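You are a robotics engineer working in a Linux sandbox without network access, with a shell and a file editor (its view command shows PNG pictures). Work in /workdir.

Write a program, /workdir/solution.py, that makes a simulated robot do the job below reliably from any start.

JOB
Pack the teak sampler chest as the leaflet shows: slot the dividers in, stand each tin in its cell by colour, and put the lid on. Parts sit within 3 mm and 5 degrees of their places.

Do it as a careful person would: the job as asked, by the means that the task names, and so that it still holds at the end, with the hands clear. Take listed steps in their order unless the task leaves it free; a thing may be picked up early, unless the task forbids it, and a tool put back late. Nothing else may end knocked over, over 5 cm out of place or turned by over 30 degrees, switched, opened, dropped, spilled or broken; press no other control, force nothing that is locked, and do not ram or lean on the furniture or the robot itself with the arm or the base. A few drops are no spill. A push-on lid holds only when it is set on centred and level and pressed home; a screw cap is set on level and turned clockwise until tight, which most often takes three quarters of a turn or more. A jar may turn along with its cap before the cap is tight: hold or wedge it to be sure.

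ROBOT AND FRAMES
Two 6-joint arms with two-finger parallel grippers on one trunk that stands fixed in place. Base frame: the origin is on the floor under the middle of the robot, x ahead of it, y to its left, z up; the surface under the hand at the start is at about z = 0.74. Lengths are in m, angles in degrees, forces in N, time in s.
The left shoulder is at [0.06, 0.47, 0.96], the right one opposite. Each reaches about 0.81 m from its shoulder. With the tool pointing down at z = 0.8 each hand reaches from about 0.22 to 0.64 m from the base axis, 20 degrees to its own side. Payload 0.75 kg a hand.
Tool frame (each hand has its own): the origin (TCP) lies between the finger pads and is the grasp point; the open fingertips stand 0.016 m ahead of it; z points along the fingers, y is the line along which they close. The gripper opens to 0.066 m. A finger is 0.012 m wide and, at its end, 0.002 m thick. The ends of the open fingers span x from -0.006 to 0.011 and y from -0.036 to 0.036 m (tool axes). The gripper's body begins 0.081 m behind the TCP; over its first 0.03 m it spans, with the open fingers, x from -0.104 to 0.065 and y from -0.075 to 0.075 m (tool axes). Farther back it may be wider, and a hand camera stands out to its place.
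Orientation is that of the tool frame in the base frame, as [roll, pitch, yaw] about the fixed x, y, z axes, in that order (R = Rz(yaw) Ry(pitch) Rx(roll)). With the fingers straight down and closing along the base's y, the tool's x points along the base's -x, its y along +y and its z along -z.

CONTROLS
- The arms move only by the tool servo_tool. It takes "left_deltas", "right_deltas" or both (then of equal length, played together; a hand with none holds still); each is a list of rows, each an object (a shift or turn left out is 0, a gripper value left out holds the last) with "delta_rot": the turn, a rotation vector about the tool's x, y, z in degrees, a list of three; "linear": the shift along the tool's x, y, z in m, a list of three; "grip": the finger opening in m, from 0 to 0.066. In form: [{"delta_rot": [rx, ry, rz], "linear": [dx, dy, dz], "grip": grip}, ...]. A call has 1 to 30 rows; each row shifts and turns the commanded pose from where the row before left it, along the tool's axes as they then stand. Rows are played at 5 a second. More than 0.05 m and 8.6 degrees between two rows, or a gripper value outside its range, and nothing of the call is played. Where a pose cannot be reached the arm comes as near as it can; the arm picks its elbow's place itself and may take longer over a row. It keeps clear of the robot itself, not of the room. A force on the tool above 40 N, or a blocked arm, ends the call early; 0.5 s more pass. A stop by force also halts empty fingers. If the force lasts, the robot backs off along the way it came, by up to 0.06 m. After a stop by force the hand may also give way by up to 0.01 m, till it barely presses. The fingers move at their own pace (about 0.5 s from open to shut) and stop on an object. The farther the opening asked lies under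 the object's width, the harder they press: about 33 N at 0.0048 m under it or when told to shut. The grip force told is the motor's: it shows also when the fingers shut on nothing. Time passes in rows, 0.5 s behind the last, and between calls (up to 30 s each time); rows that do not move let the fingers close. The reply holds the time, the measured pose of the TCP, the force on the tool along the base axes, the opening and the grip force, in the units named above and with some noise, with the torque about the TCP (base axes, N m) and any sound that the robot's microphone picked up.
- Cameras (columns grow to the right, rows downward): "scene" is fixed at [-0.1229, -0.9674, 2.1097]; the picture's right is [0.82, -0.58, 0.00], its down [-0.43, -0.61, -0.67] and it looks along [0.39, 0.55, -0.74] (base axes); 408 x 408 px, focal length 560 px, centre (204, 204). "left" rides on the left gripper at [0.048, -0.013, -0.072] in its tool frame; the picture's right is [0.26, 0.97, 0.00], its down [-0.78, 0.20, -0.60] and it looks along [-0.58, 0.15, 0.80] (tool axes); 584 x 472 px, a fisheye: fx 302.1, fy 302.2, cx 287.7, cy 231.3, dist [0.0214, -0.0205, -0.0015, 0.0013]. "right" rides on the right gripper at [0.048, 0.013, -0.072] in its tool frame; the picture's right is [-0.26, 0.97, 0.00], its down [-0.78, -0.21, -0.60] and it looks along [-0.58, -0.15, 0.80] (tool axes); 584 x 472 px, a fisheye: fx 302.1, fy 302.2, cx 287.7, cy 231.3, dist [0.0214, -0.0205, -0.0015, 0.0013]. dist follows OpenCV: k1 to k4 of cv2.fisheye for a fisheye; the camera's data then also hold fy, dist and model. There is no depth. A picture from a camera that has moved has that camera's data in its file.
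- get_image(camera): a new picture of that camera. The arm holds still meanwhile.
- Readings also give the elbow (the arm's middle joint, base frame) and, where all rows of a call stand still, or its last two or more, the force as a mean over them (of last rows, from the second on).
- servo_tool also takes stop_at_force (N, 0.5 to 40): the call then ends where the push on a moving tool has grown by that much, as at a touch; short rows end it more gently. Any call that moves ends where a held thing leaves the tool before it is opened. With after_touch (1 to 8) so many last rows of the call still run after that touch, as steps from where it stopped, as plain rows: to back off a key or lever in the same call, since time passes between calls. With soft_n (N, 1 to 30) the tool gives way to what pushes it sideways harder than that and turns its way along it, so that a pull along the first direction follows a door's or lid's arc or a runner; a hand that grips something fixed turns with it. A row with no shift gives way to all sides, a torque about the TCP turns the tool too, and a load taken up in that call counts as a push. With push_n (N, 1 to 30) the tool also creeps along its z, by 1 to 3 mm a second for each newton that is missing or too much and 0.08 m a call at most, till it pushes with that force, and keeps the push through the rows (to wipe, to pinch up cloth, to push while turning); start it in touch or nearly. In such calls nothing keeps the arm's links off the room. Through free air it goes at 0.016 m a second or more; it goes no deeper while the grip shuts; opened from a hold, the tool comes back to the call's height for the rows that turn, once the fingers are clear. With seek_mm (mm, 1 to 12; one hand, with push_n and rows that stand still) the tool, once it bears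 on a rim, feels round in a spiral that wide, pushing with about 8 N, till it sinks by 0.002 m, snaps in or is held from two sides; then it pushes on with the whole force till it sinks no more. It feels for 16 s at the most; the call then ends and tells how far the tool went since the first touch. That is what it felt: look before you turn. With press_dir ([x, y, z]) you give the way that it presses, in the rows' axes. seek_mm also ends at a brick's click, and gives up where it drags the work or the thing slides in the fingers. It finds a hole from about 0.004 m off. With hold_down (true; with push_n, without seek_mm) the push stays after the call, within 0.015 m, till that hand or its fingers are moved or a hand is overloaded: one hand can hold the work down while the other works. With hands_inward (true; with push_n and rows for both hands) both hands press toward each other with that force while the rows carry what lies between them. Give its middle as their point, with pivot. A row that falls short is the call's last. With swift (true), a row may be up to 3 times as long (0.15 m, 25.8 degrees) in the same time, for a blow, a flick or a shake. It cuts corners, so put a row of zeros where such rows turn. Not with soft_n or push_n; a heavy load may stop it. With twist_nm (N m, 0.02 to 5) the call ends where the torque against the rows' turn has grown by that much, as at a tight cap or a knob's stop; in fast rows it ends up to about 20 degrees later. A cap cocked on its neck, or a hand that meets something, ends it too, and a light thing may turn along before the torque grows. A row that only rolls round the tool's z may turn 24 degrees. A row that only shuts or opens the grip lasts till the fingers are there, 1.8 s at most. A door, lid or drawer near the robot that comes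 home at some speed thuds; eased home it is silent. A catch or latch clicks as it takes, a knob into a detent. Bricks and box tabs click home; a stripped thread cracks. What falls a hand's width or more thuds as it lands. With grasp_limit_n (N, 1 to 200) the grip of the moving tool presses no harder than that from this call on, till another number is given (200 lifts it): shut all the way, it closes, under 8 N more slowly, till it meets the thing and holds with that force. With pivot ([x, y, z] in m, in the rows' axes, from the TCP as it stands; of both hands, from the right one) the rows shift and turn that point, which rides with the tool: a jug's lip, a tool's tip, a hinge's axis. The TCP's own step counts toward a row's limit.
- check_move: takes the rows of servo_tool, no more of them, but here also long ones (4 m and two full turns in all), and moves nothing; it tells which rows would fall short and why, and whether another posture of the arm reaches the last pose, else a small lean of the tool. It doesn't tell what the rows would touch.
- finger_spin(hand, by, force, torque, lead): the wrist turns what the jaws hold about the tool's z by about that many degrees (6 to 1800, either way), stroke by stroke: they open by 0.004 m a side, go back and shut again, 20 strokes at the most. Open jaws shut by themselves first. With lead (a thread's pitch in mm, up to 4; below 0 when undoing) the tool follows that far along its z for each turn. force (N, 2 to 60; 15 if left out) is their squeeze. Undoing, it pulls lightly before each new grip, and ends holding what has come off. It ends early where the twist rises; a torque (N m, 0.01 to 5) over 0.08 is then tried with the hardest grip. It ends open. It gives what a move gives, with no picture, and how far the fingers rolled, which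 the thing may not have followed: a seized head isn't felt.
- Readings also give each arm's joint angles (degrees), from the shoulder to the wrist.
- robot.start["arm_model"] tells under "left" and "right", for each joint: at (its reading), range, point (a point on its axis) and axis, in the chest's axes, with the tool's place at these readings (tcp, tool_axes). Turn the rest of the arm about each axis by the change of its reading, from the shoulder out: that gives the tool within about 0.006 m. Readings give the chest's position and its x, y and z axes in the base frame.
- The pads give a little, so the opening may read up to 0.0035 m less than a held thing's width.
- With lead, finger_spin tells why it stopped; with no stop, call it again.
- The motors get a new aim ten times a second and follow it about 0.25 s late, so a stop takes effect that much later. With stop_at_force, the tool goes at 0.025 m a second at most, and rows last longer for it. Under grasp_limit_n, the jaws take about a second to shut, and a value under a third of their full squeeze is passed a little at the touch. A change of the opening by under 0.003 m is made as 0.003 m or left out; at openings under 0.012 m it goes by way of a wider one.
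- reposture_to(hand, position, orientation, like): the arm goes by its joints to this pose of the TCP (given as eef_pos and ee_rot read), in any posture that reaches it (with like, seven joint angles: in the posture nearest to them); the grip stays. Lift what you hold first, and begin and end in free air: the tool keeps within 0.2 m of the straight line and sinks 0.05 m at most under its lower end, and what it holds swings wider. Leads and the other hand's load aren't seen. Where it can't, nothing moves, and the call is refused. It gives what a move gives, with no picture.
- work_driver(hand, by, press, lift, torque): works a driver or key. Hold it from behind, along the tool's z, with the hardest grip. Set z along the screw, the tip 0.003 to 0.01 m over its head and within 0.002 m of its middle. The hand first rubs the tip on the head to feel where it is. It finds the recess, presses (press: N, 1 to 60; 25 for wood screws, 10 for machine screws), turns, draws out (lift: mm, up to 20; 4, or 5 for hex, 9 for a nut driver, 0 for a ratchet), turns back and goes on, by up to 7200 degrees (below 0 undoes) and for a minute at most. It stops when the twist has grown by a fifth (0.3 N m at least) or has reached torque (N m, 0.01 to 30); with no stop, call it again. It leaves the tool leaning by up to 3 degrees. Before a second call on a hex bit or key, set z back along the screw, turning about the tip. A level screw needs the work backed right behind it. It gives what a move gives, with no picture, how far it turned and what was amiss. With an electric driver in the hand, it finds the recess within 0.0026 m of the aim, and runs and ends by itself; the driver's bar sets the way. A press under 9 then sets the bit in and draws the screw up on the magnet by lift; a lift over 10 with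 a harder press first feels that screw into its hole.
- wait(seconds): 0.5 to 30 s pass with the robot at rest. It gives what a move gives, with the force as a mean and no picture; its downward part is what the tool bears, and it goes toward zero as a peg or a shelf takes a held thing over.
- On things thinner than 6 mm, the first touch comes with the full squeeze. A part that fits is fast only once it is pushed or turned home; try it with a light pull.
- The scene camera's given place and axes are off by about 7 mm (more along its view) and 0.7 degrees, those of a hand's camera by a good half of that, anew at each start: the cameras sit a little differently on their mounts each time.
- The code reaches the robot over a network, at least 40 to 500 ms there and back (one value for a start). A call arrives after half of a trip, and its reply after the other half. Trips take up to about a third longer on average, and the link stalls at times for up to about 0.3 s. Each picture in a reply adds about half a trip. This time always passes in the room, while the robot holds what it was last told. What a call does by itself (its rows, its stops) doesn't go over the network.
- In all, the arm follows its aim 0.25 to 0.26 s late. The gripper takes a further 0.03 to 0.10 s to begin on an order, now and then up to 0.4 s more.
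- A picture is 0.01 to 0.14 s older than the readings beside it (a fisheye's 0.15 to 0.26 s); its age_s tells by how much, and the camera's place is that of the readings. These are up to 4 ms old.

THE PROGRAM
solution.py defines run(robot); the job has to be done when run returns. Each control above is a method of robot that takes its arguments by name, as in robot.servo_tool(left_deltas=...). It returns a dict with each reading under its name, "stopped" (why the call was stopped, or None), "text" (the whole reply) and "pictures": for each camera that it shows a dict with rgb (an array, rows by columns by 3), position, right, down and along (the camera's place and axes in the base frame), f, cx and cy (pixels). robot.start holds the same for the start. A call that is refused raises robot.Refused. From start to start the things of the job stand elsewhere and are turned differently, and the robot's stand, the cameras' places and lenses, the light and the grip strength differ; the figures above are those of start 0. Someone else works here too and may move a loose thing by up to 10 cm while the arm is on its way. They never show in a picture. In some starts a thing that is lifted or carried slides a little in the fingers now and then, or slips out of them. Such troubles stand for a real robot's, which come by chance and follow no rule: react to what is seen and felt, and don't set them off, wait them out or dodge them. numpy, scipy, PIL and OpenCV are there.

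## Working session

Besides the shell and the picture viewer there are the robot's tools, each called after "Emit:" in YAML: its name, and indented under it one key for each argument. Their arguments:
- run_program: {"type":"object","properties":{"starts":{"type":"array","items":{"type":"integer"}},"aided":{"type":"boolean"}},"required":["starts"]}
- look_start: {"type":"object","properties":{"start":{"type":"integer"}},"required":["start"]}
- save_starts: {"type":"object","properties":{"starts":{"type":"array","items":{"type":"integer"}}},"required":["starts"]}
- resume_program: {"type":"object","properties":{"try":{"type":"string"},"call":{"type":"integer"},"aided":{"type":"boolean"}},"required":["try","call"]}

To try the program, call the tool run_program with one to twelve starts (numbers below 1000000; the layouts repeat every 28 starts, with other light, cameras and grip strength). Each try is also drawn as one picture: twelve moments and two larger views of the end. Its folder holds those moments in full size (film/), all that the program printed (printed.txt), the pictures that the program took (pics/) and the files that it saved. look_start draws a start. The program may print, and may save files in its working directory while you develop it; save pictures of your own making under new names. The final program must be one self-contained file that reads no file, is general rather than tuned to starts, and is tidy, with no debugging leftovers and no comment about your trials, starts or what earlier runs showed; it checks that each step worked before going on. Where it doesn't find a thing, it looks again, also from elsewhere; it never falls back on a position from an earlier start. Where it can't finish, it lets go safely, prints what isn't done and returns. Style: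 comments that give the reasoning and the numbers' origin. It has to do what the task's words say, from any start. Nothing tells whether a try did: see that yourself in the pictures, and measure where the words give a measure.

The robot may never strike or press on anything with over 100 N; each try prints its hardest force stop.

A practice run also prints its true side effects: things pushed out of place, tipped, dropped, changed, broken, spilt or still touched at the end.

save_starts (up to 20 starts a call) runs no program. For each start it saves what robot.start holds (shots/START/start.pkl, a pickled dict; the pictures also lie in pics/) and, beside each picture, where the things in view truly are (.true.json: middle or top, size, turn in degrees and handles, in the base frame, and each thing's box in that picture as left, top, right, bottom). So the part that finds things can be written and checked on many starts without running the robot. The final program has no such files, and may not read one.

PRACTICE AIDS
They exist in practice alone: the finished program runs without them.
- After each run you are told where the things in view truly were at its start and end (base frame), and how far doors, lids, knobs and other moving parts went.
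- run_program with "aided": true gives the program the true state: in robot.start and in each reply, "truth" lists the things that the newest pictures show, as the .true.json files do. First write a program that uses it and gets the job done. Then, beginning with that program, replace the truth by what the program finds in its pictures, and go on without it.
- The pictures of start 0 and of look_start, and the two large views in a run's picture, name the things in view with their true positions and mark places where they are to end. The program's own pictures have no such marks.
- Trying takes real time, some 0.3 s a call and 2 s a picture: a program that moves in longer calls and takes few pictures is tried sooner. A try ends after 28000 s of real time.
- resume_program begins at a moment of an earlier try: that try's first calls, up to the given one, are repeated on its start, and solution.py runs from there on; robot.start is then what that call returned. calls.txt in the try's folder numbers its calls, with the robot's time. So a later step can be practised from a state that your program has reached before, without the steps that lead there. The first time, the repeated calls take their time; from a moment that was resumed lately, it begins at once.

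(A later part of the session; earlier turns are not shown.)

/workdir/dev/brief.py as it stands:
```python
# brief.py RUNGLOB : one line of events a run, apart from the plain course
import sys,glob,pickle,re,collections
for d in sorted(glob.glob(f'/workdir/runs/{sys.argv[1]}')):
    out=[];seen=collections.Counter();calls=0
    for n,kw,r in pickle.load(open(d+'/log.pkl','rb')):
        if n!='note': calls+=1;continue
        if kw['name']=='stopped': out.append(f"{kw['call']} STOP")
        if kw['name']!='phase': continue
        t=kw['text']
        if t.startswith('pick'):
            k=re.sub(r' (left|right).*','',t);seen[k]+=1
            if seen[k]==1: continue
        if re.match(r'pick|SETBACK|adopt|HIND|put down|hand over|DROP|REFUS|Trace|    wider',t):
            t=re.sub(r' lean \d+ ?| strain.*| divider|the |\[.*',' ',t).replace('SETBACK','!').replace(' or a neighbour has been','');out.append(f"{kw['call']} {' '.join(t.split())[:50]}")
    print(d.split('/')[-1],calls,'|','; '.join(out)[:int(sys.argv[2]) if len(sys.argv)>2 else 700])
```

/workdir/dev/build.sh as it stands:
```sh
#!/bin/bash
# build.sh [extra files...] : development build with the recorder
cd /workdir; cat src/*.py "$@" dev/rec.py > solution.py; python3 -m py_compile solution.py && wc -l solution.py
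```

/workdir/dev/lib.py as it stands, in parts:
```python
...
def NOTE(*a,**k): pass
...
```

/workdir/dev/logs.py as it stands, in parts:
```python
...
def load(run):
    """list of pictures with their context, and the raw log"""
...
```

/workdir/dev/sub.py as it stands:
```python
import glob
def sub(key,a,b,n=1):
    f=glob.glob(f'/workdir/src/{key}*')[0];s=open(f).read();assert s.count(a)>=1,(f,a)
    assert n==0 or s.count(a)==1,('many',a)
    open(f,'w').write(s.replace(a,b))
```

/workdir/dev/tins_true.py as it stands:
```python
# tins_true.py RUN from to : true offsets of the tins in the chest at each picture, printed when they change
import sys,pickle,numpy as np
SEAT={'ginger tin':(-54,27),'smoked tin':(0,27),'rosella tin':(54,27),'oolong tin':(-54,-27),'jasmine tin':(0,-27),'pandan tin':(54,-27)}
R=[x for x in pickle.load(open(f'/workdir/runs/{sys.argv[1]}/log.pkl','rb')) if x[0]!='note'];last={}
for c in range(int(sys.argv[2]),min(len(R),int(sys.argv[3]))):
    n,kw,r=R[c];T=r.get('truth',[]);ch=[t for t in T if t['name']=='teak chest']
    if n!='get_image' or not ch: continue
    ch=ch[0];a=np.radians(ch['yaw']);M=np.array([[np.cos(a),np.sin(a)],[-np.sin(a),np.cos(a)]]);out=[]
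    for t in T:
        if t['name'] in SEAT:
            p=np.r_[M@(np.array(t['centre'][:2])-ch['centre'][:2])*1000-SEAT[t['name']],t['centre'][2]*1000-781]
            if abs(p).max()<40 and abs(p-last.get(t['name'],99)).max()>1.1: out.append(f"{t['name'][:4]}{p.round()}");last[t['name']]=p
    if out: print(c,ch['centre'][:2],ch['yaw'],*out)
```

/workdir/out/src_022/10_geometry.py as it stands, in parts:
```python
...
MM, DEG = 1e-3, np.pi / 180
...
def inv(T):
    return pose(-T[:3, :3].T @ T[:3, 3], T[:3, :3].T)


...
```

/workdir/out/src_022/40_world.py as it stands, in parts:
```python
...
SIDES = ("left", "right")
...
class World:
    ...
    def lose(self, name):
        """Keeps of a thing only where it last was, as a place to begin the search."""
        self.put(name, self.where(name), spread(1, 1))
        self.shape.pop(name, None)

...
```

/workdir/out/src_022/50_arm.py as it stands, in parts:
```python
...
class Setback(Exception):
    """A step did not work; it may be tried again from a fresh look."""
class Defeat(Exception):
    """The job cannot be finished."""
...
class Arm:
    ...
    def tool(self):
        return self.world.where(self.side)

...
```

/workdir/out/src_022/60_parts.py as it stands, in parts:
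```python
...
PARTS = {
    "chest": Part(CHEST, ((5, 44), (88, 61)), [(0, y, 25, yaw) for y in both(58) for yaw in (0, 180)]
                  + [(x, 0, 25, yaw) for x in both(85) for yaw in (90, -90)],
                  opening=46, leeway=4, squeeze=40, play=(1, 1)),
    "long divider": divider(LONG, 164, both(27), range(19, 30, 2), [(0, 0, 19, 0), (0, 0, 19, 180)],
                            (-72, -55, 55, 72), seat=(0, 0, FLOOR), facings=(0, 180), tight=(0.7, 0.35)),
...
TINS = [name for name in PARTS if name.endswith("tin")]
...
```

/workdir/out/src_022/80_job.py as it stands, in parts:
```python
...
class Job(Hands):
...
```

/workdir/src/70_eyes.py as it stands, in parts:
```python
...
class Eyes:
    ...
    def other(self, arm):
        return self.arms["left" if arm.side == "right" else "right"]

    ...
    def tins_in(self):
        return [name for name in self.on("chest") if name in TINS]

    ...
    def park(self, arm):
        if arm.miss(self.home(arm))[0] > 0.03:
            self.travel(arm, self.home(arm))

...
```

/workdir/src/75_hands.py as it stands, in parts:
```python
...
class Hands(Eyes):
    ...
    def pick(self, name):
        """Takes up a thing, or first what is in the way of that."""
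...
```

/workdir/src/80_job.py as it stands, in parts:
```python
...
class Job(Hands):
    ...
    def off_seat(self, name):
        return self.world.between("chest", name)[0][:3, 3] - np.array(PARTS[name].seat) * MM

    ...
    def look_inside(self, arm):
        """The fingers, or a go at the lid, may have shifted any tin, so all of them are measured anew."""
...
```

```bash
cd /workdir/dev; python3 shots.py 022_start60 "[11]" 1 1.2; grep -n "GRID" ../src/*.py | cut -c1-200; python3 - <<'E'
import json,glob,numpy as np
P={}
for f in glob.glob('/workdir/shots/*/pics/*scene*.true.json'):
    T=json.load(open(f));T=T if isinstance(T,list) else T.get('things',T)
    for t in T:
        if 'centre' in t: P.setdefault(t['name'],[]).append(t['centre'][:2])
for k,v in P.items(): print(k,len(v),np.min(v,0),np.max(v,0))
E
```

```text
../src/30_vision.py:276:GRID = np.stack(np.meshgrid(np.arange(0.16, 0.76, CELL), np.arange(-0.62, 0.62, CELL), indexing="ij"), -1)
../src/30_vision.py:290:        pixels = view.project(apply(inv(camera), np.dstack([GRID, np.full(GRID.shape[:2], z)]))).astype("f4")
../src/30_vision.py:310:    return sorted(((score[i, j], *GRID[i, j], yaws[which[i, j]]) for i, j in peaks), reverse=True)[:most]
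teak chest 48 [ 0.495 -0.091] [0.601 0.098]
long divider 48 [0.528 0.125] [0.587 0.306]
short divider 96 [0.526 0.085] [0.588 0.345]
ginger tin 48 [ 0.569 -0.343] [ 0.607 -0.161]
smoked tin 48 [ 0.488 -0.433] [ 0.559 -0.241]
rosella tin 48 [ 0.564 -0.266] [ 0.606 -0.083]
oolong tin 48 [ 0.489 -0.356] [ 0.532 -0.163]
jasmine tin 48 [ 0.567 -0.42 ] [ 0.634 -0.239]
pandan tin 48 [ 0.486 -0.279] [ 0.529 -0.085]
teak lid 48 [0.507 0.265] [0.586 0.445]
tin tray 33 [ 0.529 -0.349] [ 0.569 -0.179]
woodwork tray 37 [0.525 0.199] [0.586 0.38 ]
chest leaflet 2 [0.789 0.06 ] [0.817 0.073]
green t-shirt 1 [0.517 0.602] [0.517 0.602]
```

View /workdir/out/t.png

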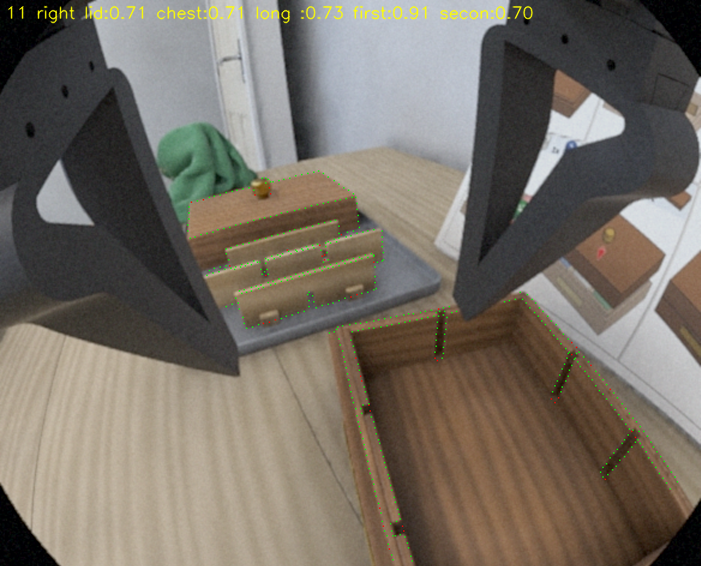

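```bash
cd /workdir/dev; python3 - <<'E'
from sub import sub
sub('70','''            if last is not None and np.linalg.norm(last[:2, 3] - T[:2, 3]) > within:
                continue
''','''            # Seen at under 22 degrees, a place on the table cannot be told from the room behind it.
            ray = camera[:3, 3] - T[:3, 3]
            if ray[2] < 0.37 * np.linalg.norm(ray) or last is not None and np.linalg.norm(last[:2, 3] - T[:2, 3]) > within:
                continue
''')
sub('75','''            raise Defeat(f"the {name} is out of reach")''','''            if not giver:
                world.lose(name)
            raise Setback(f"the {name} seems to be out of reach")''')
E
cat x_fall.py; cat > x_reopen.py <<'E'


# ---- harness: after the job, lift the lid again and look at the tins ----
_pack = Job.pack
def _pack2(self):
    _pack(self)
    NOTE("phase", text="REOPEN")
    self.pick("lid")
    arm = next(a for a in self.arms.values() if a.held)
    self.park(arm)
    self.look_inside(self.other(arm))
    NOTE("phase", text="  final [] " + " ".join(f"{n[:3]}{(self.off_seat(n) / MM).round(1)}" for n in self.tins_in()))
Job.pack = _pack2
E
./build.sh dev/x_reopen.py
```

```text
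SCRIPT = {"long divider": "side", "first short divider": "straight", "second short divider": "side"}
ONLY = list(SCRIPT)
_place, _left = Job.place, Job.left_to_do
Job.left_to_do = lambda job: [n for n in _left(job) if not ONLY or n in ONLY]


def place(job, plan):
    name, arm = plan.name, plan.arm
    how = SCRIPT.pop(name, None)
    rng = np.random.default_rng(int(abs(arm.tool[0, 3]) * 1e5))
    if how is None:
        return _place(job, plan)
    job.rise(arm)
    if how == "head":
        job.usual_holds = lambda n, roll=0: Job.usual_holds(job, n, np.pi)
        job.effort = lambda *a: 0
        try:
            job.hand_over(arm)
        finally:
            del job.usual_holds, job.effort
        job.put_down(job.other(arm))
    else:
        for _ in range(200):
            turn = [0, rng.choice([-1, 1]) * rng.uniform(55, 70), rng.normal(0, 10)] if name in TINS else [rng.choice([-1, 1]) * rng.uniform(10, 40), 0, rng.normal(0, 4)]
            if how == "straight":
                turn = rng.normal(0, 1.5, 3)
            T = raised(arm.tool, 0.0) @ exp6(np.r_[0, 0, 0, np.array(turn) * DEG])
            if arm.reaches(T):
                break
        else:
            T = arm.tool
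        arm.go(T, free=False)
        arm.held = None
        arm.grip(WIDE)
        job.world.lose(name)
        arm.go(job.home(arm), free=False)
    NOTE("phase", text=f"DROPPED {name} 0")


Job.place = place
1884 solution.py
```

Emit:
run_program:
  starts: [58,60,61,64,65,66]
  aided: true

```text
start 58: the program ran to its end; ended at 567 s after 424 calls; force stops 0; side effects: none; picture: runs/023_start58/film.png
truly, at the start (base frame, m): teak chest middle [0.57, 0.0, 0.764], turned 125.0 degrees; long divider middle [0.552, 0.255, 0.76], turned 1.0 degrees; short divider middle [0.551, 0.295, 0.76], turned 1.0 degrees; short divider middle [0.552, 0.215, 0.76], turned 1.0 degrees; ginger tin middle [0.578, -0.267, 0.773], turned -63.0 degrees; smoked tin middle [0.489, -0.336, 0.773], turned -97.0 degrees; rosella tin middle [0.587, -0.19, 0.773], turned -80.0 degrees; oolong tin middle [0.498, -0.258, 0.773], turned -114.0 degrees; jasmine tin middle [0.569, -0.345, 0.773], turned -46.0 degrees; pandan tin middle [0.507, -0.181, 0.773], turned -131.0 degrees; teak lid middle [0.549, 0.396, 0.775], turned 1.0 degrees; woodwork tray middle [0.55, 0.33, 0.747], turned -89.0 degrees
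truly, at the end (base frame, m): teak chest middle [0.306, -0.019, 0.764], turned 89.0 degrees; long divider middle [0.306, -0.019, 0.768], turned -91.0 degrees; short divider middle [0.306, 0.008, 0.768], turned -1.0 degrees; short divider middle [0.306, -0.045, 0.768], turned -1.0 degrees; ginger tin middle [0.278, -0.073, 0.781], turned -49.0 degrees; smoked tin middle [0.281, -0.019, 0.781], turned -66.0 degrees; rosella tin middle [0.28, 0.035, 0.781], turned -63.0 degrees; oolong tin middle [0.333, -0.073, 0.781], turned -100.0 degrees; jasmine tin middle [0.333, -0.019, 0.781], turned -17.0 degrees; pandan tin middle [0.334, 0.034, 0.781], turned -129.0 degrees; teak lid middle [0.315, -0.235, 0.771], turned -90.0 degrees; woodwork tray middle [0.55, 0.331, 0.747], turned -89.0 degrees; tin tray middle [0.538, -0.263, 0.746], turned -97.0 degrees; green t-shirt middle [0.517, 0.602, 0.777], its own corners (two of the hem, then the upper outer ends) [[0.507, 0.519, 0.742], [0.489, 0.609, 0.742], [0.618, 0.619, 0.741], [0.442, 0.545, 0.741]], the middle of its top edge [0.586, 0.69, 0.747], 17% lying open
The chest is packed and closed.

start 60: the program ran to its end; ended at 897 s after 510 calls; force stops 0; side effects: none; picture: runs/023_start60/film.png
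truly, at the start (base frame, m): teak chest middle [0.599, -0.074, 0.764], turned -106.0 degrees; long divider middle [0.578, 0.147, 0.76], turned -3.0 degrees; short divider middle [0.58, 0.187, 0.76], turned -3.0 degrees; short divider middle [0.575, 0.107, 0.76], turned -3.0 degrees; ginger tin middle [0.594, -0.33, 0.773], turned -48.0 degrees; smoked tin middle [0.527, -0.419, 0.773], turned -82.0 degrees; rosella tin middle [0.583, -0.253, 0.773], turned -65.0 degrees; oolong tin middle [0.515, -0.341, 0.773], turned -99.0 degrees; jasmine tin middle [0.606, -0.407, 0.773], turned -31.0 degrees; pandan tin middle [0.504, -0.264, 0.773], turned -116.0 degrees; teak lid middle [0.586, 0.288, 0.775], turned -3.0 degrees; woodwork tray middle [0.582, 0.222, 0.747], turned -93.0 degrees; tin tray middle [0.555, -0.336, 0.746], turned -82.0 degrees
truly, at the end (base frame, m): teak chest middle [0.312, -0.01, 0.764], turned -91.0 degrees; long divider middle [0.312, -0.01, 0.768], turned -91.0 degrees; short divider middle [0.313, 0.017, 0.768], turned -1.0 degrees; short divider middle [0.312, -0.037, 0.768], turned -1.0 degrees; ginger tin middle [0.34, 0.043, 0.781], turned -15.0 degrees; smoked tin middle [0.34, -0.01, 0.781], turned -38.0 degrees; rosella tin middle [0.34, -0.062, 0.781], turned -57.0 degrees; oolong tin middle [0.287, 0.044, 0.781], turned -68.0 degrees; jasmine tin middle [0.285, -0.008, 0.781], turned 5.0 degrees; pandan tin middle [0.287, -0.062, 0.781], turned -101.0 degrees; teak lid middle [0.319, -0.231, 0.771], turned -90.0 degrees; green t-shirt middle [0.517, 0.503, 0.777], its own corners (two of the hem, then the upper outer ends) [[0.507, 0.419, 0.742], [0.489, 0.51, 0.742], [0.618, 0.519, 0.741], [0.442, 0.445, 0.741]], the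 middle of its top edge [0.586, 0.591, 0.747], 17% lying open; tin tray middle [0.555, -0.336, 0.746], turned -82.0 degrees; woodwork tray middle [0.582, 0.215, 0.747], turned -93.0 degrees
The chest is packed and closed.

start 61: the program ran to its end; ended at 572 s after 477 calls; force stops 0; side effects: none; picture: runs/023_start61/film.png
truly, at the start (base frame, m): teak chest middle [0.495, 0.098, 0.764], turned 9.0 degrees; long divider middle [0.545, 0.288, 0.76], turned 11.0 degrees; short divider middle [0.537, 0.328, 0.76], turned 11.0 degrees; short divider middle [0.552, 0.249, 0.76], turned 11.0 degrees; ginger tin middle [0.585, -0.161, 0.773], turned -55.0 degrees; smoked tin middle [0.507, -0.241, 0.773], turned -89.0 degrees; rosella tin middle [0.583, -0.083, 0.773], turned -72.0 degrees; oolong tin middle [0.505, -0.163, 0.773], turned -106.0 degrees; jasmine tin middle [0.587, -0.239, 0.773], turned -38.0 degrees; pandan tin middle [0.503, -0.085, 0.773], turned -123.0 degrees; teak lid middle [0.518, 0.427, 0.775], turned 11.0 degrees
truly, at the end (base frame, m): teak chest middle [0.307, -0.008, 0.764], turned -89.0 degrees; long divider middle [0.307, -0.008, 0.768], turned -89.0 degrees; short divider middle [0.307, -0.035, 0.768], turned 1.0 degrees; short divider middle [0.307, 0.02, 0.768], turned 0.0 degrees; ginger tin middle [0.332, 0.047, 0.781], turned -49.0 degrees; smoked tin middle [0.333, -0.008, 0.781], turned -74.0 degrees; rosella tin middle [0.335, -0.061, 0.781], turned -58.0 degrees; oolong tin middle [0.279, 0.046, 0.781], turned -101.0 degrees; jasmine tin middle [0.281, -0.006, 0.781], turned -25.0 degrees; pandan tin middle [0.282, -0.062, 0.781], turned -115.0 degrees; teak lid middle [0.318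, -0.228, 0.771], turned -89.0 degrees; woodwork tray middle [0.531, 0.36, 0.747], turned -79.0 degrees; tin tray middle [0.545, -0.162, 0.746], turned -89.0 degrees; green t-shirt middle [0.517, 0.652, 0.777], its own corners (two of the hem, then the upper outer ends) [[0.507, 0.569, 0.742], [0.489, 0.659, 0.742], [0.618, 0.669, 0.741], [0.442, 0.595, 0.741]], the middle of its top edge [0.586, 0.74, 0.747], 17% lying open
The chest is packed and closed.

start 64: the program ran to its end; ended at 717 s after 424 calls; force stops 0; side effects: none; picture: runs/023_start64/film.png
truly, at the start (base frame, m): teak chest middle [0.58, 0.066, 0.764], turned -174.0 degrees; long divider middle [0.585, 0.237, 0.76], turned 1.0 degrees; short divider middle [0.584, 0.277, 0.76], turned 1.0 degrees; short divider middle [0.586, 0.197, 0.76], turned 1.0 degrees; ginger tin middle [0.587, -0.205, 0.773], turned -53.0 degrees; smoked tin middle [0.511, -0.286, 0.773], turned -87.0 degrees; rosella tin middle [0.584, -0.127, 0.773], turned -70.0 degrees; oolong tin middle [0.507, -0.208, 0.773], turned -104.0 degrees; jasmine tin middle [0.591, -0.283, 0.773], turned -36.0 degrees; pandan tin middle [0.504, -0.13, 0.773], turned -121.0 degrees; teak lid middle [0.582, 0.378, 0.775], turned 1.0 degrees; woodwork tray middle [0.584, 0.312, 0.747], turned -89.0 degrees; green t-shirt middle [0.517, 0.603, 0.777], its own corners (two of the hem, then the upper outer ends) [[0.507, 0.519, 0.742], [0.489, 0.61, 0.742], [0.618, 0.619, 0.741], [0.442, 0.545, 0.741]], the middle of its top edge [0.586, 0.691, 0.747], 17% lying open
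truly, at the end (base frame, m): teak chest middle [0.321, -0.001, 0.764], turned 90.0 degrees; long divider middle [0.321, -0.001, 0.768], turned -90.0 degrees; short divider middle [0.321, -0.028, 0.768], turned 0.0 degrees; short divider middle [0.321, 0.026, 0.768], turned -1.0 degrees; ginger tin middle [0.294, -0.054, 0.781], turned -35.0 degrees; smoked tin middle [0.295, -0.001, 0.781], turned -73.0 degrees; rosella tin middle [0.295, 0.054, 0.781], turned -55.0 degrees; oolong tin middle [0.348, -0.054, 0.781], turned -96.0 degrees; jasmine tin middle [0.348, -0.001, 0.781], turned -9.0 degrees; pandan tin middle [0.349, 0.052, 0.781], turned -121.0 degrees; teak lid middle [0.319, -0.231, 0.771], turned -91.0 degrees; tin tray middle [0.547, -0.206, 0.746], turned -87.0 degrees; woodwork tray middle [0.584, 0.311, 0.747], turned -89.0 degrees; green t-shirt middle [0.517, 0.603, 0.777], its own corners (two of the hem, then the upper outer ends) [[0.507, 0.519, 0.742], [0.489, 0.61, 0.742], [0.618, 0.619, 0.741], [0.442, 0.545, 0.741]], the middle of its top edge [0.586, 0.691, 0.747], 17% lying open
The chest is packed and closed.

start 65: the program ran to its end; ended at 544 s after 419 calls; force stops 0; side effects: none; picture: runs/023_start65/film.png
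truly, at the start (base frame, m): teak chest middle [0.524, -0.016, 0.764], turned 22.0 degrees; long divider middle [0.57, 0.207, 0.76], turned 6.0 degrees; short divider middle [0.565, 0.247, 0.76], turned 6.0 degrees; short divider middle [0.574, 0.167, 0.76], turned 6.0 degrees; ginger tin middle [0.582, -0.269, 0.773], turned -46.0 degrees; smoked tin middle [0.517, -0.36, 0.773], turned -80.0 degrees; rosella tin middle [0.569, -0.193, 0.773], turned -63.0 degrees; oolong tin middle [0.504, -0.283, 0.773], turned -97.0 degrees; jasmine tin middle [0.596, -0.346, 0.773], turned -29.0 degrees; pandan tin middle [0.49, -0.206, 0.773], turned -114.0 degrees; teak lid middle [0.555, 0.347, 0.775], turned 6.0 degrees; woodwork tray middle [0.562, 0.281, 0.747], turned -84.0 degrees
truly, at the end (base frame, m): teak chest middle [0.311, -0.007, 0.764], turned 88.0 degrees; long divider middle [0.311, -0.007, 0.768], turned -92.0 degrees; short divider middle [0.31, -0.034, 0.768], turned -2.0 degrees; short divider middle [0.312, 0.02, 0.768], turned -2.0 degrees; ginger tin middle [0.283, -0.059, 0.781], turned -28.0 degrees; smoked tin middle [0.283, -0.007, 0.781], turned -48.0 degrees; rosella tin middle [0.286, 0.05, 0.781], turned -40.0 degrees; oolong tin middle [0.336, -0.063, 0.781], turned -70.0 degrees; jasmine tin middle [0.338, -0.006, 0.781], turned -4.0 degrees; pandan tin middle [0.34, 0.046, 0.781], turned -98.0 degrees; teak lid middle [0.311, 0.23, 0.771], turned -90.0 degrees; tin tray middle [0.543, -0.276, 0.746], turned -80.0 degrees; woodwork tray middle [0.561, 0.282, 0.747], turned -84.0 degrees; green t-shirt middle [0.517, 0.552, 0.777], its own corners (two of the hem, then the upper outer ends) [[0.507, 0.469, 0.742], [0.489, 0.559,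 0.742], [0.618, 0.569, 0.741], [0.442, 0.495, 0.741]], the middle of its top edge [0.586, 0.64, 0.747], 17% lying open
The chest is packed and closed.

start 66: the program ran to its end; ended at 584 s after 463 calls; force stops 0; side effects: none; picture: runs/023_start66/film.png
truly, at the start (base frame, m): teak chest middle [0.571, -0.045, 0.764], turned -23.0 degrees; long divider middle [0.568, 0.209, 0.76], turned -4.0 degrees; short divider middle [0.571, 0.248, 0.76], turned -4.0 degrees; short divider middle [0.565, 0.169, 0.76], turned -4.0 degrees; ginger tin middle [0.581, -0.315, 0.773], turned -58.0 degrees; smoked tin middle [0.498, -0.39, 0.773], turned -92.0 degrees; rosella tin middle [0.584, -0.237, 0.773], turned -75.0 degrees; oolong tin middle [0.501, -0.312, 0.773], turned -109.0 degrees; jasmine tin middle [0.578, -0.393, 0.773], turned -41.0 degrees; pandan tin middle [0.504, -0.234, 0.773], turned -126.0 degrees; teak lid middle [0.578, 0.349, 0.775], turned -4.0 degrees; green t-shirt middle [0.517, 0.552, 0.777], its own corners (two of the hem, then the upper outer ends) [[0.507, 0.469, 0.742], [0.489, 0.559, 0.742], [0.618, 0.569, 0.741], [0.442, 0.495, 0.741]], the middle of its top edge [0.586, 0.64, 0.747], 17% lying open; tin tray middle [0.541, -0.313, 0.746], turned -92.0 degrees
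truly, at the end (base frame, m): teak chest middle [0.311, -0.003, 0.764], turned -90.0 degrees; long divider middle [0.311, -0.003, 0.768], turned -90.0 degrees; short divider middle [0.311, -0.03, 0.768], turned 0.0 degrees; short divider middle [0.311, 0.024, 0.768], turned -1.0 degrees; ginger tin middle [0.339, 0.052, 0.781], turned -32.0 degrees; smoked tin middle [0.337, -0.003, 0.781], turned -58.0 degrees; rosella tin middle [0.338, -0.056, 0.781], turned -58.0 degrees; oolong tin middle [0.283, 0.052, 0.781], turned -79.0 degrees; jasmine tin middle [0.285, -0.003, 0.781], turned -11.0 degrees; pandan tin middle [0.284, -0.056, 0.781], turned -106.0 degrees; teak lid middle [0.314, -0.227, 0.771], turned -89.0 degrees; tin tray middle [0.541, -0.313, 0.746], turned -92.0 degrees; woodwork tray middle [0.573, 0.287, 0.747], turned -95.0 degrees; green t-shirt middle [0.517, 0.552, 0.777], its own corners (two of the hem, then the upper outer ends) [[0.507, 0.469, 0.742], [0.489, 0.559, 0.742], [0.618, 0.569, 0.741], [0.442, 0.495, 0.741]], the middle of its top edge [0.586, 0.64, 0.747], 17% lying open
The chest is packed and closed.
```

```bash
cd /workdir/dev; python3 brief.py '023_*' 900; for r in 58 60 61 64 65 66; do python3 story.py 023_start$r | grep -B12 -A8 REOPEN | grep -E "final|REOPEN|down|pressed"; done; cat > lidmove.py <<'E'
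import sys,glob,pickle,numpy as np
SEAT={'ginger tin':(-54,27),'smoked tin':(0,27),'rosella tin':(54,27),'oolong tin':(-54,-27),'jasmine tin':(0,-27),'pandan tin':(54,-27)}
for d in sorted(glob.glob(f'/workdir/runs/{sys.argv[1]}')):
    L=pickle.load(open(d+'/log.pkl','rb'));cur={};before=None
    for n,kw,r in L:
        if n=='note':
            if kw['name']=='phase' and kw['text'].startswith('pick lid') and before is None: before=dict(cur)
            continue
        T=r.get('truth',[]);c=[t for t in T if t['name']=='teak chest']
        if not c or n!='get_image': continue
        c=c[0];a=np.radians(c['yaw']);R=np.array([[np.cos(a),np.sin(a)],[-np.sin(a),np.cos(a)]])
        for t in T:
            if t['name'] in SEAT: cur[t['name']]=R@(np.array(t['centre'][:2])-c['centre'][:2])*1000-SEAT[t['name']]
    print(d[-7:],' '.join(f"{k[:3]}{before[k].round(0)}>{cur[k].round(0)}" for k in SEAT))
E
python3 lidmove.py '023_*'
```

```text
023_start58 425 | 33 ! long or a neighbour is not where it was thought ; 33 pick long left; 157 ! yellow tin or a neighbour is not where it was th; 157 pick yellow tin right; 253 pick red tin left; 306 wider white tin 0.46 0.82; 402 pick lid right; 417 put down lid
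023_start60 511 | 8 HINDRANCE lid; 18 put down lid; 27 ! chest has been moved; 82 wider long 0.79 0.80; 107 wider long 0.59 0.64; 120 wider long 0.68 0.66; 151 wider second short 0.43 0.60; 155 wider first short 0.36 0.62; 320 wider red tin 0.13 0.91; 376 wider white tin 0.76 0.81; 428 wider green tin 0.81 0.82; 448 pick lid left; 488 pick lid right; 503 put down lid
023_start61 478 | 95 wider first short 0.77 0.79; 97 wider first short 0.72 0.73; 142 wider second short 0.76 0.78; 142 ! second short or a neighbour is not where it was ; 142 pick second short left; 148 wider second short 0.70 0.73; 178 ! yellow tin or a neighbour is not where it was th; 178 pick yellow tin right; 455 pick lid right; 470 put down lid
023_start64 425 | 33 ! long or a neighbour is not where it was thought ; 33 pick long left; 72 wider chest 0.71 0.75; 73 wider chest 0.70 0.71; 176 ! yellow tin or a neighbour is not where it was th; 176 pick yellow tin right; 263 wider red tin 0.29 0.81; 395 wider lid 0.49 0.63; 403 pick lid right; 417 put down lid
023_start65 420 | 11 ! chest does not lie right for this hold; 11 pick chest right; 13 ! chest or a neighbour is not where it was thought; 13 pick chest right; 37 ! long or a neighbour is not where it was thought ; 37 pick long left; 41 wider long 0.74 0.74; 127 wider second short 0.73 0.75; 129 wider second short 0.70 0.72; 171 ! yellow tin or a neighbour is not where it was th; 171 pick yellow tin right; 240 wider blue tin 0.40 0.63; 377 wider lid 0.50 0.70; 389 wider lid 0.50 0.66; 392 wider lid 0.92 0.92; 397 pick lid left; 412 put down lid
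023_start66 464 | 11 ! chest or a neighbour is not where it was thought; 11 pick chest right; 35 wider long 0.65 0.66; 37 wider long 0.71 0.72; 259 wider red tin 0.67 0.67; 281 wider blue tin 0.96 0.96; 307 pick blue tin right; 423 wider lid 0.89 0.90; 436 wider lid 0.89 0.89; 441 pick lid right; 456 put down lid
362   final [] bla[-0.7 -1.5  0.5] gre[-0.7  0.5  0.1]
394   down 0.3 [ 2.3  1.5 -0.3]
398   pressed 0.4 [ 2.3  1.5 -0.2]
402   final [] lid[0.6 0.4 0.1] bla[-0.7 -1.5  0.5]
402 REOPEN
416   final [] red[-0.3  0.5  0.5] yel[-0.3  0.6  0.8] bla[-0.4 -1.7  0.5] blu[ 0.2 -0.4  0.1] whi[0.3 0.1 0.5] gre[-0.6  0.3  0.1]
417 put down lid
443   final [] red[-1.8  0.9  0.6] gre[-1.5  1.4  0.3]
480   down 0.5 [-0.7 -1.2  0.1]
484   pressed 0.6 [-0.4 -1.1  0.2]
488   final [] red[-1.9  0.9  0.6] gre[-1.5  1.4  0.3] lid[-0.2 -0.5  0.3]
488 REOPEN
502   final [] yel[ 0.6 -0.4  0.7] bla[-0.7 -0.5  0.1] red[-2.7  0.9  0.5] blu[0.4 0.6 0.5] whi[-1.9 -0.2  1. ] gre[-2.2  1.9  0.3]
503 put down lid
409   final [] yel[ 0.8 -2.   0.5] gre[0.3 1.2 0.1]
447   down 1.0 [-0.8 -1.3  0.4]
451   pressed 1.6 [-1.5 -1.4  0.8]
455   final [] yel[ 0.8 -2.   0.5] lid[-0.4 -0.6  0.6]
455 REOPEN
469   final [] yel[ 0.2 -1.5  0.5] red[-0.6  0.9  0.1] gre[0.2 1.5 0.1] whi[-1.9  0.8  0.8] bla[ 0.3 -0.6  0.1] blu[-0.4 -0.5  0.2]
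470 put down lid
366   final [] gre[-1.5 -0.6  0.1]
395   down 3.7 [-2.6  0.   2.6]
399   pressed 1.3 [-0.8  0.5  0.9]
403   final [] lid[-1.9  0.2  1.9] gre[-1.5 -0.6  0.1]
403 REOPEN
416   final [] yel[ 0.6 -0.4  0.5] red[ 1.  -0.3  0.2] whi[-0.   0.4  0.3] gre[-1.1 -0.9  0.1] bla[-0.7 -0.9  0. ] blu[ 1.  -0.5  0. ]
417 put down lid
355   final [] gre[-0.3  0.   0.1] bla[-1.5  1.1  0.5] blu[-1.5  0.5  0.2]
389   down 3.5 [-3.8 -0.   2.4]
393   pressed 1.6 [-0.9  0.7  0.9]
397   final [] lid[-1.4  0.2  1.5] bla[-1.5  1.1  0.5] blu[-1.5  0.5  0.2]
397 REOPEN
411   final [] red[ 1.3 -0.4  0.4] yel[ 0.8 -0.6  0.9] gre[-0.4 -0.1  0.2] whi[1.1 0.6 0.3] bla[-1.5  0.7  0.6] blu[-1.5  0.4  0.2]
412 put down lid
394   final [] gre[-0.4  0.5  0.2]
433   down 0.5 [-1.  -1.7  0.1]
437   pressed 0.5 [-0.7 -0.9  0.2]
441   final [] lid[-0.1 -0.2  0.4]
441 REOPEN
455   final [] yel[-1.1 -0.   0.4] bla[-0.1 -1.   0.1] red[-1.5  0.5 -0.3] blu[-0.7 -0.8  0.4] whi[-0.3  0.7  0.8] gre[-0.9  0.9  0.2]
456 put down lid
start58 gin[-1.  0.]>[-0.  0.] smo[-0. -2.]>[-0. -2.] ros[-0. -0.]>[-0. -0.] ool[-1. -1.]>[ 0. -1.] jas[-1. -1.]>[0. 0.] pan[-1. -0.]>[-1. -0.]
start60 gin[301.  39.]>[1. 0.] smo[351.  -1.]>[-0.  1.] ros[122.   7.]>[-2.  2.] ool[334.  20.]>[0. 1.] jas[318. 126.]>[-2. -0.] pan[155. -12.]>[-2.  3.]
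start61 gin[-1. -1.]>[-1. -1.] smo[ 0. -0.]>[ 0. -1.] ros[-1.  1.]>[-1.  0.] ool[-0. -0.]>[-0. -0.] jas[-1.  1.]>[-2.  1.] pan[-0.  2.]>[-0.  1.]
start64 gin[1. 0.]>[1. 0.] smo[-0. -1.]>[-0. -1.] ros[ 1. -1.]>[ 1. -1.] ool[ 1. -1.]>[1. 0.] jas[0. 0.]>[0. 0.] pan[-1. -1.]>[-1. -1.]
start65 gin[ 1. -1.]>[ 1. -1.] smo[-1.  1.]>[-1.  1.] ros[ 1. -0.]>[ 2. -0.] ool[-1.  0.]>[-1.  0.] jas[2. 1.]>[2. 0.] pan[-0.  1.]>[-0. -0.]
start66 gin[-2.  1.]>[-1.  1.] smo[0. 0.]>[ 0. -1.] ros[-1.  1.]>[-1.  0.] ool[-1. -0.]>[-1. -1.] jas[-1.  1.]>[-0.  1.] pan[-1.  1.]>[-1. -0.]
```

```bash
cd /workdir/dev; python3 tins_true.py 023_start60 200 511; python3 story.py 023_start60 l 0 60 | cut -c1-150 | head -40;  python3 story.py 023_start60 '' 200 500 | grep -E "final|dipped to 0" | cut -c1-150; cat tinerr2.py
```

```text
265 [0.315, -0.008] -91.0 ging[ 2. -3. 32.]
267 [0.315, -0.008] -91.0 ging[-0. -1. 39.]
269 [0.315, -0.008] -91.0 ging[ 3. -2. 25.]
272 [0.315, -0.008] -91.0 ging[-0.  1.  4.]
274 [0.315, -0.008] -91.0 ging[-2.  1.  7.]
276 [0.315, -0.008] -91.0 ging[ 1. -1.  0.]
296 [0.315, -0.008] -91.0 smok[ 1. -1. 39.]
298 [0.315, -0.008] -91.0 smok[ 2. -3. 31.]
301 [0.315, -0.008] -91.0 smok[-0. -1.  3.]
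303 [0.315, -0.008] -91.0 smok[-0. -1.  0.]
325 [0.315, -0.008] -91.0 rose[ 3. -1. 32.]
328 [0.315, -0.008] -91.0 rose[-0.  2.  3.]
332 [0.315, -0.008] -91.0 rose[-0.  1.  0.]
337 [0.315, -0.008] -91.0 rose[-2.  2.  0.]
352 [0.315, -0.008] -91.0 oolo[ 2. -3. 37.]
356 [0.315, -0.008] -91.0 oolo[ 3. -3. 30.]
359 [0.315, -0.008] -91.0 oolo[ 1. -1.  2.]
361 [0.315, -0.008] -91.0 oolo[-1.  0.  7.]
363 [0.315, -0.008] -91.0 oolo[0. 0. 0.]
394 [0.315, -0.008] -91.0 jasm[ 3. -2. 27.]
397 [0.315, -0.008] -91.0 jasm[-1.  1.  0.]
402 [0.315, -0.008] -91.0 jasm[-2. -0.  3.]
404 [0.315, -0.008] -91.0 jasm[-2. -0.  0.]
407 [0.315, -0.008] -91.0 jasm[-3. -0.  3.]
411 [0.315, -0.008] -91.0 jasm[-1. -0.  0.]
431 [0.315, -0.008] -91.0 pand[-1.  2. 38.]
433 [0.315, -0.008] -91.0 pand[ 1.  2. 31.]
436 [0.315, -0.008] -91.0 pand[-2.  2.  4.]
438 [0.315, -0.008] -91.0 pand[-1.  1.  0.]
502 [0.312, -0.01] -91.0 smok[-0.  1.  0.] pand[-2.  3.  0.]
== 023_start60
6 search chest
8     spotted lid [0.58  0.298 0.744] True 0 0.89 142
8     spotted chest [0.582 0.307 0.74 ] True 0 0.66 29
8     spotted long divider [0.576 0.161 0.743] True 1 0.81 99
8     spotted first short divider [0.578 0.2   0.744] True 1 0.76 72
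8     spotted second short divider [0.575 0.117 0.744] True 1 0.73 73
8     plan left cost 232 surcharge 218 lean 0
8     plan left cost 230 surcharge 216 lean 0
8 HINDRANCE lid
8     plan left cost 2 surcharge 0 lean 0
8 pick lid left lean 0 
18   gripped 21.5 of 22.2 miss 1.0 0.1
18 put down lid
27 SETBACK the chest has been moved
27 search chest
37     spotted chest [ 0.609 -0.067  0.74 ] True 0 0.67 134
39 front -0.21 0.59 1.0
39   final [] 
39     plan right cost 32 surcharge 0 lean 24
39 pick chest right lean 24 
48   gripped 11.8 of 11.7 miss 2.1 0.4
58   final [] 
58     plan left cost 15 surcharge 0 lean 8
58 pick long divider left lean 8 
245   final [] sec[0.1 0.  0.1]
276   dipped to 0.0: -0.1 [-0.  -0.1 -0.4]
281   final [] yel[ 0.8 -0.2  0.2]
303   dipped to 0.0: -0.2 [-0.6 -0.2 -0.3]
308   final [] bla[-0.9  0.1  0. ]
332   dipped to 0.0: 0.5 [-0.2  1.   0.4]
337   final [] red[-1.9  1.   0.4]
363   dipped to 0.0: 0.0 [-0.2  1.1 -0.1]
368   final [] red[-1.9  1.   0.5] blu[0.7 0.7 0.3]
399   dipped to 0.0: 1.2 [-0.9  1.   1. ]
404   dipped to 0.0: 1.6 [-2.   0.4  1.1]
411   dipped to 0.0: 1.7 [-0.9 -0.3  1.4]
416   final [] red[-1.9  0.9  0.6] whi[-1.2 -0.4  0.5]
438   dipped to 0.0: 0.6 [-0.4  0.9  0.5]
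443   final [] red[-1.8  0.9  0.6] gre[-1.5  1.4  0.3]
488   final [] red[-1.9  0.9  0.6] gre[-1.5  1.4  0.3] lid[-0.2 -0.5  0.3]
# in-hand estimate at release against the inspection, in the tool's axes
from shots import *
import glob
TR={'yellow tin':'ginger tin','black tin':'smoked tin','red tin':'rosella tin','blue tin':'oolong tin','white tin':'jasmine tin','green tin':'pandan tin'}
E={}
for d in sorted(sum([glob.glob('/workdir/runs/'+g) for g in sys.argv[1].split(',')],[])):
    run=d.split('/')[-1];log=pickle.load(open(d+'/log.pkl','rb'));last={};first={};tr={}
    for n,kw,r in log:
        if n=='get_image': tr={t['name']:t for t in r.get('truth',[])}
        if n!='note' or kw['name']!='state': continue
        for k in TINS:
            if k not in kw['known']: last.pop(k,0);first.pop(k,0);continue
            if kw['parent'][k] in SIDES: last[k]=kw;first.setdefault(k,kw)
            elif kw['parent'][k]=='chest' and k in last:
                s=last.pop(k);f=first.pop(k);h=s['parent'][k];C=inv(s['where']['chest']);T=C@s['where'][k];tool=C@s['where'][h]
                err=(T[:3,3]-np.r_[kw['value'][k][:2,3],12*MM])/MM
                m=PARTS[k].shape.middle+[0,0,.029]
                drift=(apply(s['value'][k],m)-apply(f['value'][k],m))/MM
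                e=tool[:3,:3].T@err;e[1]*=1 if h=='right' else -1
                ya=np.arctan2(tool[1,1],tool[0,1]);Rh=np.array([[np.sin(ya),-np.cos(ya)],[np.cos(ya),np.sin(ya)]])
                E.setdefault(k,[]).append(np.r_[e,drift,np.linalg.norm(kw['value'][k][:2,3]/MM-PARTS[k].seat[:2])])
                if len(sys.argv)>2 and np.linalg.norm(err[:2])>1.3: print(run,kw['call'],k,'err tool',e.round(1),'drift in hand',drift.round(1),'tilt',(np.arccos(T[2,2])/DEG).round(1))
for k,e in E.items():
    e=np.array(e);print(f'{k:11}',len(e),'err mean',e[:,:3].mean(0),'sd',e[:,:3].std(0),'drift',np.median(e[:,3:6],0),'off',np.percentile(e[:,6],[50,90,100]))
```

```bash
cd /workdir/dev; cat > tinerr3.py <<'E'
from shots import *
import glob
A=[];offs=[]
for d in sorted(sum([glob.glob('/workdir/runs/'+g) for g in sys.argv[1].split(',')],[])):
    run=d.split('/')[-1];log=pickle.load(open(d+'/log.pkl','rb'));last={};out=[];E={}
    for n,kw,r in log:
        if n!='note' or kw['name']!='state': continue
        for k in TINS:
            if k not in kw['known']: last.pop(k,0);continue
            if kw['parent'][k] in SIDES: last[k]=kw
            elif kw['parent'][k]=='chest' and k in last:
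                s=last.pop(k);h=s['parent'][k];C=inv(s['where']['chest']);T=C@s['where'][k];tool=C@s['where'][h]
                if np.linalg.norm(T[:3,3]/MM-PARTS[k].seat)>8: continue
                err=np.r_[(kw['value'][k][:2,3]-T[:2,3])/MM,0];e=tool[:3,:3].T@err
                E.setdefault(h,[]).append(e[:2]);out.append(f"{h[0]}{k[:2]}({e[0]:.1f},{e[1]:.1f})")
                offs.append([np.linalg.norm(kw['value'][k][:2,3]/MM-PARTS[k].seat[:2]),np.linalg.norm(T[:2,3]/MM-PARTS[k].seat[:2])])
    print(run[-11:],*out)
    for h,e in E.items():
        e=np.array(e)
        for i in range(1,len(e)): A.append([np.linalg.norm(e[i]),np.linalg.norm(e[i]-e[:i].sum(0)/(i+1))])
A=np.array(A);print('rms raw, learned',np.sqrt((A**2).mean(0)));print('off inspected / in hand',np.percentile(offs,[50,75,90,97],axis=0).T)
E
python3 tinerr3.py '021_*,022_*,023_*'; grep -h "" /dev/null; python3 story.py '02[0-3]_*' | grep -E "spotted (chest|lid)" | awk '{print $3,$(NF-1),$NF}' | sort -k3 -n | head -12
```

```text
021_start41 rye(0.1,-0.1) rbl(0.3,0.9) rre(-0.6,-0.3) rbl(1.4,-0.2) rwh(0.6,-0.2) rgr(-0.1,-0.1)
021_start47 rye(1.1,-0.4) rbl(-0.2,0.1) rre(-0.4,0.1) rbl(0.3,-0.1) rwh(0.3,0.3) rgr(-0.4,-0.7)
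021_start51 rye(0.2,-0.0) rbl(0.2,0.2) rre(0.2,0.1) rbl(0.2,-0.0) rwh(0.2,-0.2) rgr(0.1,0.0)
021_start53 rye(-0.5,0.1) rbl(0.5,0.4) rre(-0.1,-0.0) rbl(0.0,-0.0) rwh(0.0,-0.1) rgr(0.5,-0.1)
021_start54 rye(2.5,-0.3) lye(-0.1,0.6) rbl(0.1,0.5) rre(-0.0,-0.2) rbl(0.6,0.1) rwh(0.6,0.2) rgr(-0.1,0.1)
021_start55 rye(0.3,-0.0) rbl(-0.1,0.4) rre(-0.2,-0.2) rbl(0.2,0.1) rwh(0.8,-0.2) rgr(0.7,-0.1)
022_start56 rye(-1.4,-0.4) rye(-0.3,0.3) rbl(-0.4,1.0) rre(0.1,0.0) rbl(0.7,-0.1) rwh(1.0,0.4) rgr(0.7,0.2)
022_start57 rye(1.3,0.2) rbl(-0.7,0.3) rre(0.5,0.0) rbl(-0.1,0.6) rwh(0.7,0.3) rgr(1.4,-0.4)
022_start58 rye(-0.1,0.3) rbl(0.3,-0.2) rre(0.3,-0.5) lbl(-1.0,1.4) rwh(0.7,0.5) lgr(0.4,-0.4) rye(-0.6,-0.2) rbl(0.3,0.3) rwh(1.0,0.5)
022_start59 rye(0.6,0.1) rbl(-0.1,-0.1) rre(0.5,-0.2) rbl(0.8,-0.4) rwh(-0.1,0.3) rgr(0.4,-0.0)
022_start60 rye(0.5,-0.6) rbl(-0.1,-0.6) rre(0.1,0.1) rbl(0.3,-0.0) rwh(-0.5,-0.2) rgr(-1.2,0.8) lgr(1.1,0.1) rre(-0.3,0.6) rbl(0.2,0.4)
022_start61 rye(-0.6,0.4) rbl(1.6,-0.1) rre(0.5,1.1) rbl(0.3,0.3) rwh(-0.1,0.2) rgr(-0.6,-0.2)
022_start62 rye(-1.1,-0.2) rbl(-0.3,0.4) rre(0.4,0.3) rbl(0.5,0.5) rwh(0.3,0.1) rgr(-0.0,-0.1)
022_start63 rye(-1.2,0.5) rbl(0.3,0.7) rre(0.1,0.2) rbl(0.2,-0.4) rwh(0.5,0.1) rgr(0.4,-0.5)
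023_start58 rye(0.8,0.1) rbl(0.1,-1.4) rre(1.7,0.0) lre(-0.1,-0.1) rbl(-0.2,0.2) rwh(-0.1,0.0) rgr(1.2,-0.3)
023_start60 rye(0.7,-0.5) rbl(-0.4,-0.0) rre(-1.2,1.2) rbl(0.9,-0.3) rwh(-0.1,0.3) rgr(-1.1,0.4)
023_start61 rye(1.1,0.2) rbl(0.4,0.4) rre(0.3,-0.7) rbl(0.1,-0.3) rwh(-0.2,0.2) rgr(-0.1,-0.7)
023_start64 rye(-0.5,-0.2) rbl(-0.3,-1.1) rre(-0.3,-0.4) rbl(0.3,-0.1) rwh(0.4,-0.2) rgr(0.2,-1.2)
023_start65 rye(0.1,-0.2) rbl(0.8,-0.5) rre(-1.4,0.2) rbl(1.2,0.0) rwh(-0.4,-0.2) rgr(0.3,-0.1)
023_start66 rye(-0.7,0.2) rbl(0.3,0.0) rre(-0.6,-0.4) rbl(-1.9,0.9) rbl(-0.6,0.4) rwh(-0.3,-0.2) rgr(-0.1,0.3)
rms raw, learned [0.74 0.83]
off inspected / in hand [[0.81 1.16 1.61 2.31]
 [0.69 0.93 1.08 1.23]]
chest 0.66 29
lid 0.82 91
lid 0.87 100
lid 0.90 102
lid 0.81 105
lid 0.83 119
lid 0.92 119
lid 0.93 122
lid 0.72 131
lid 0.79 131
chest 0.67 134
lid 0.71 141
```

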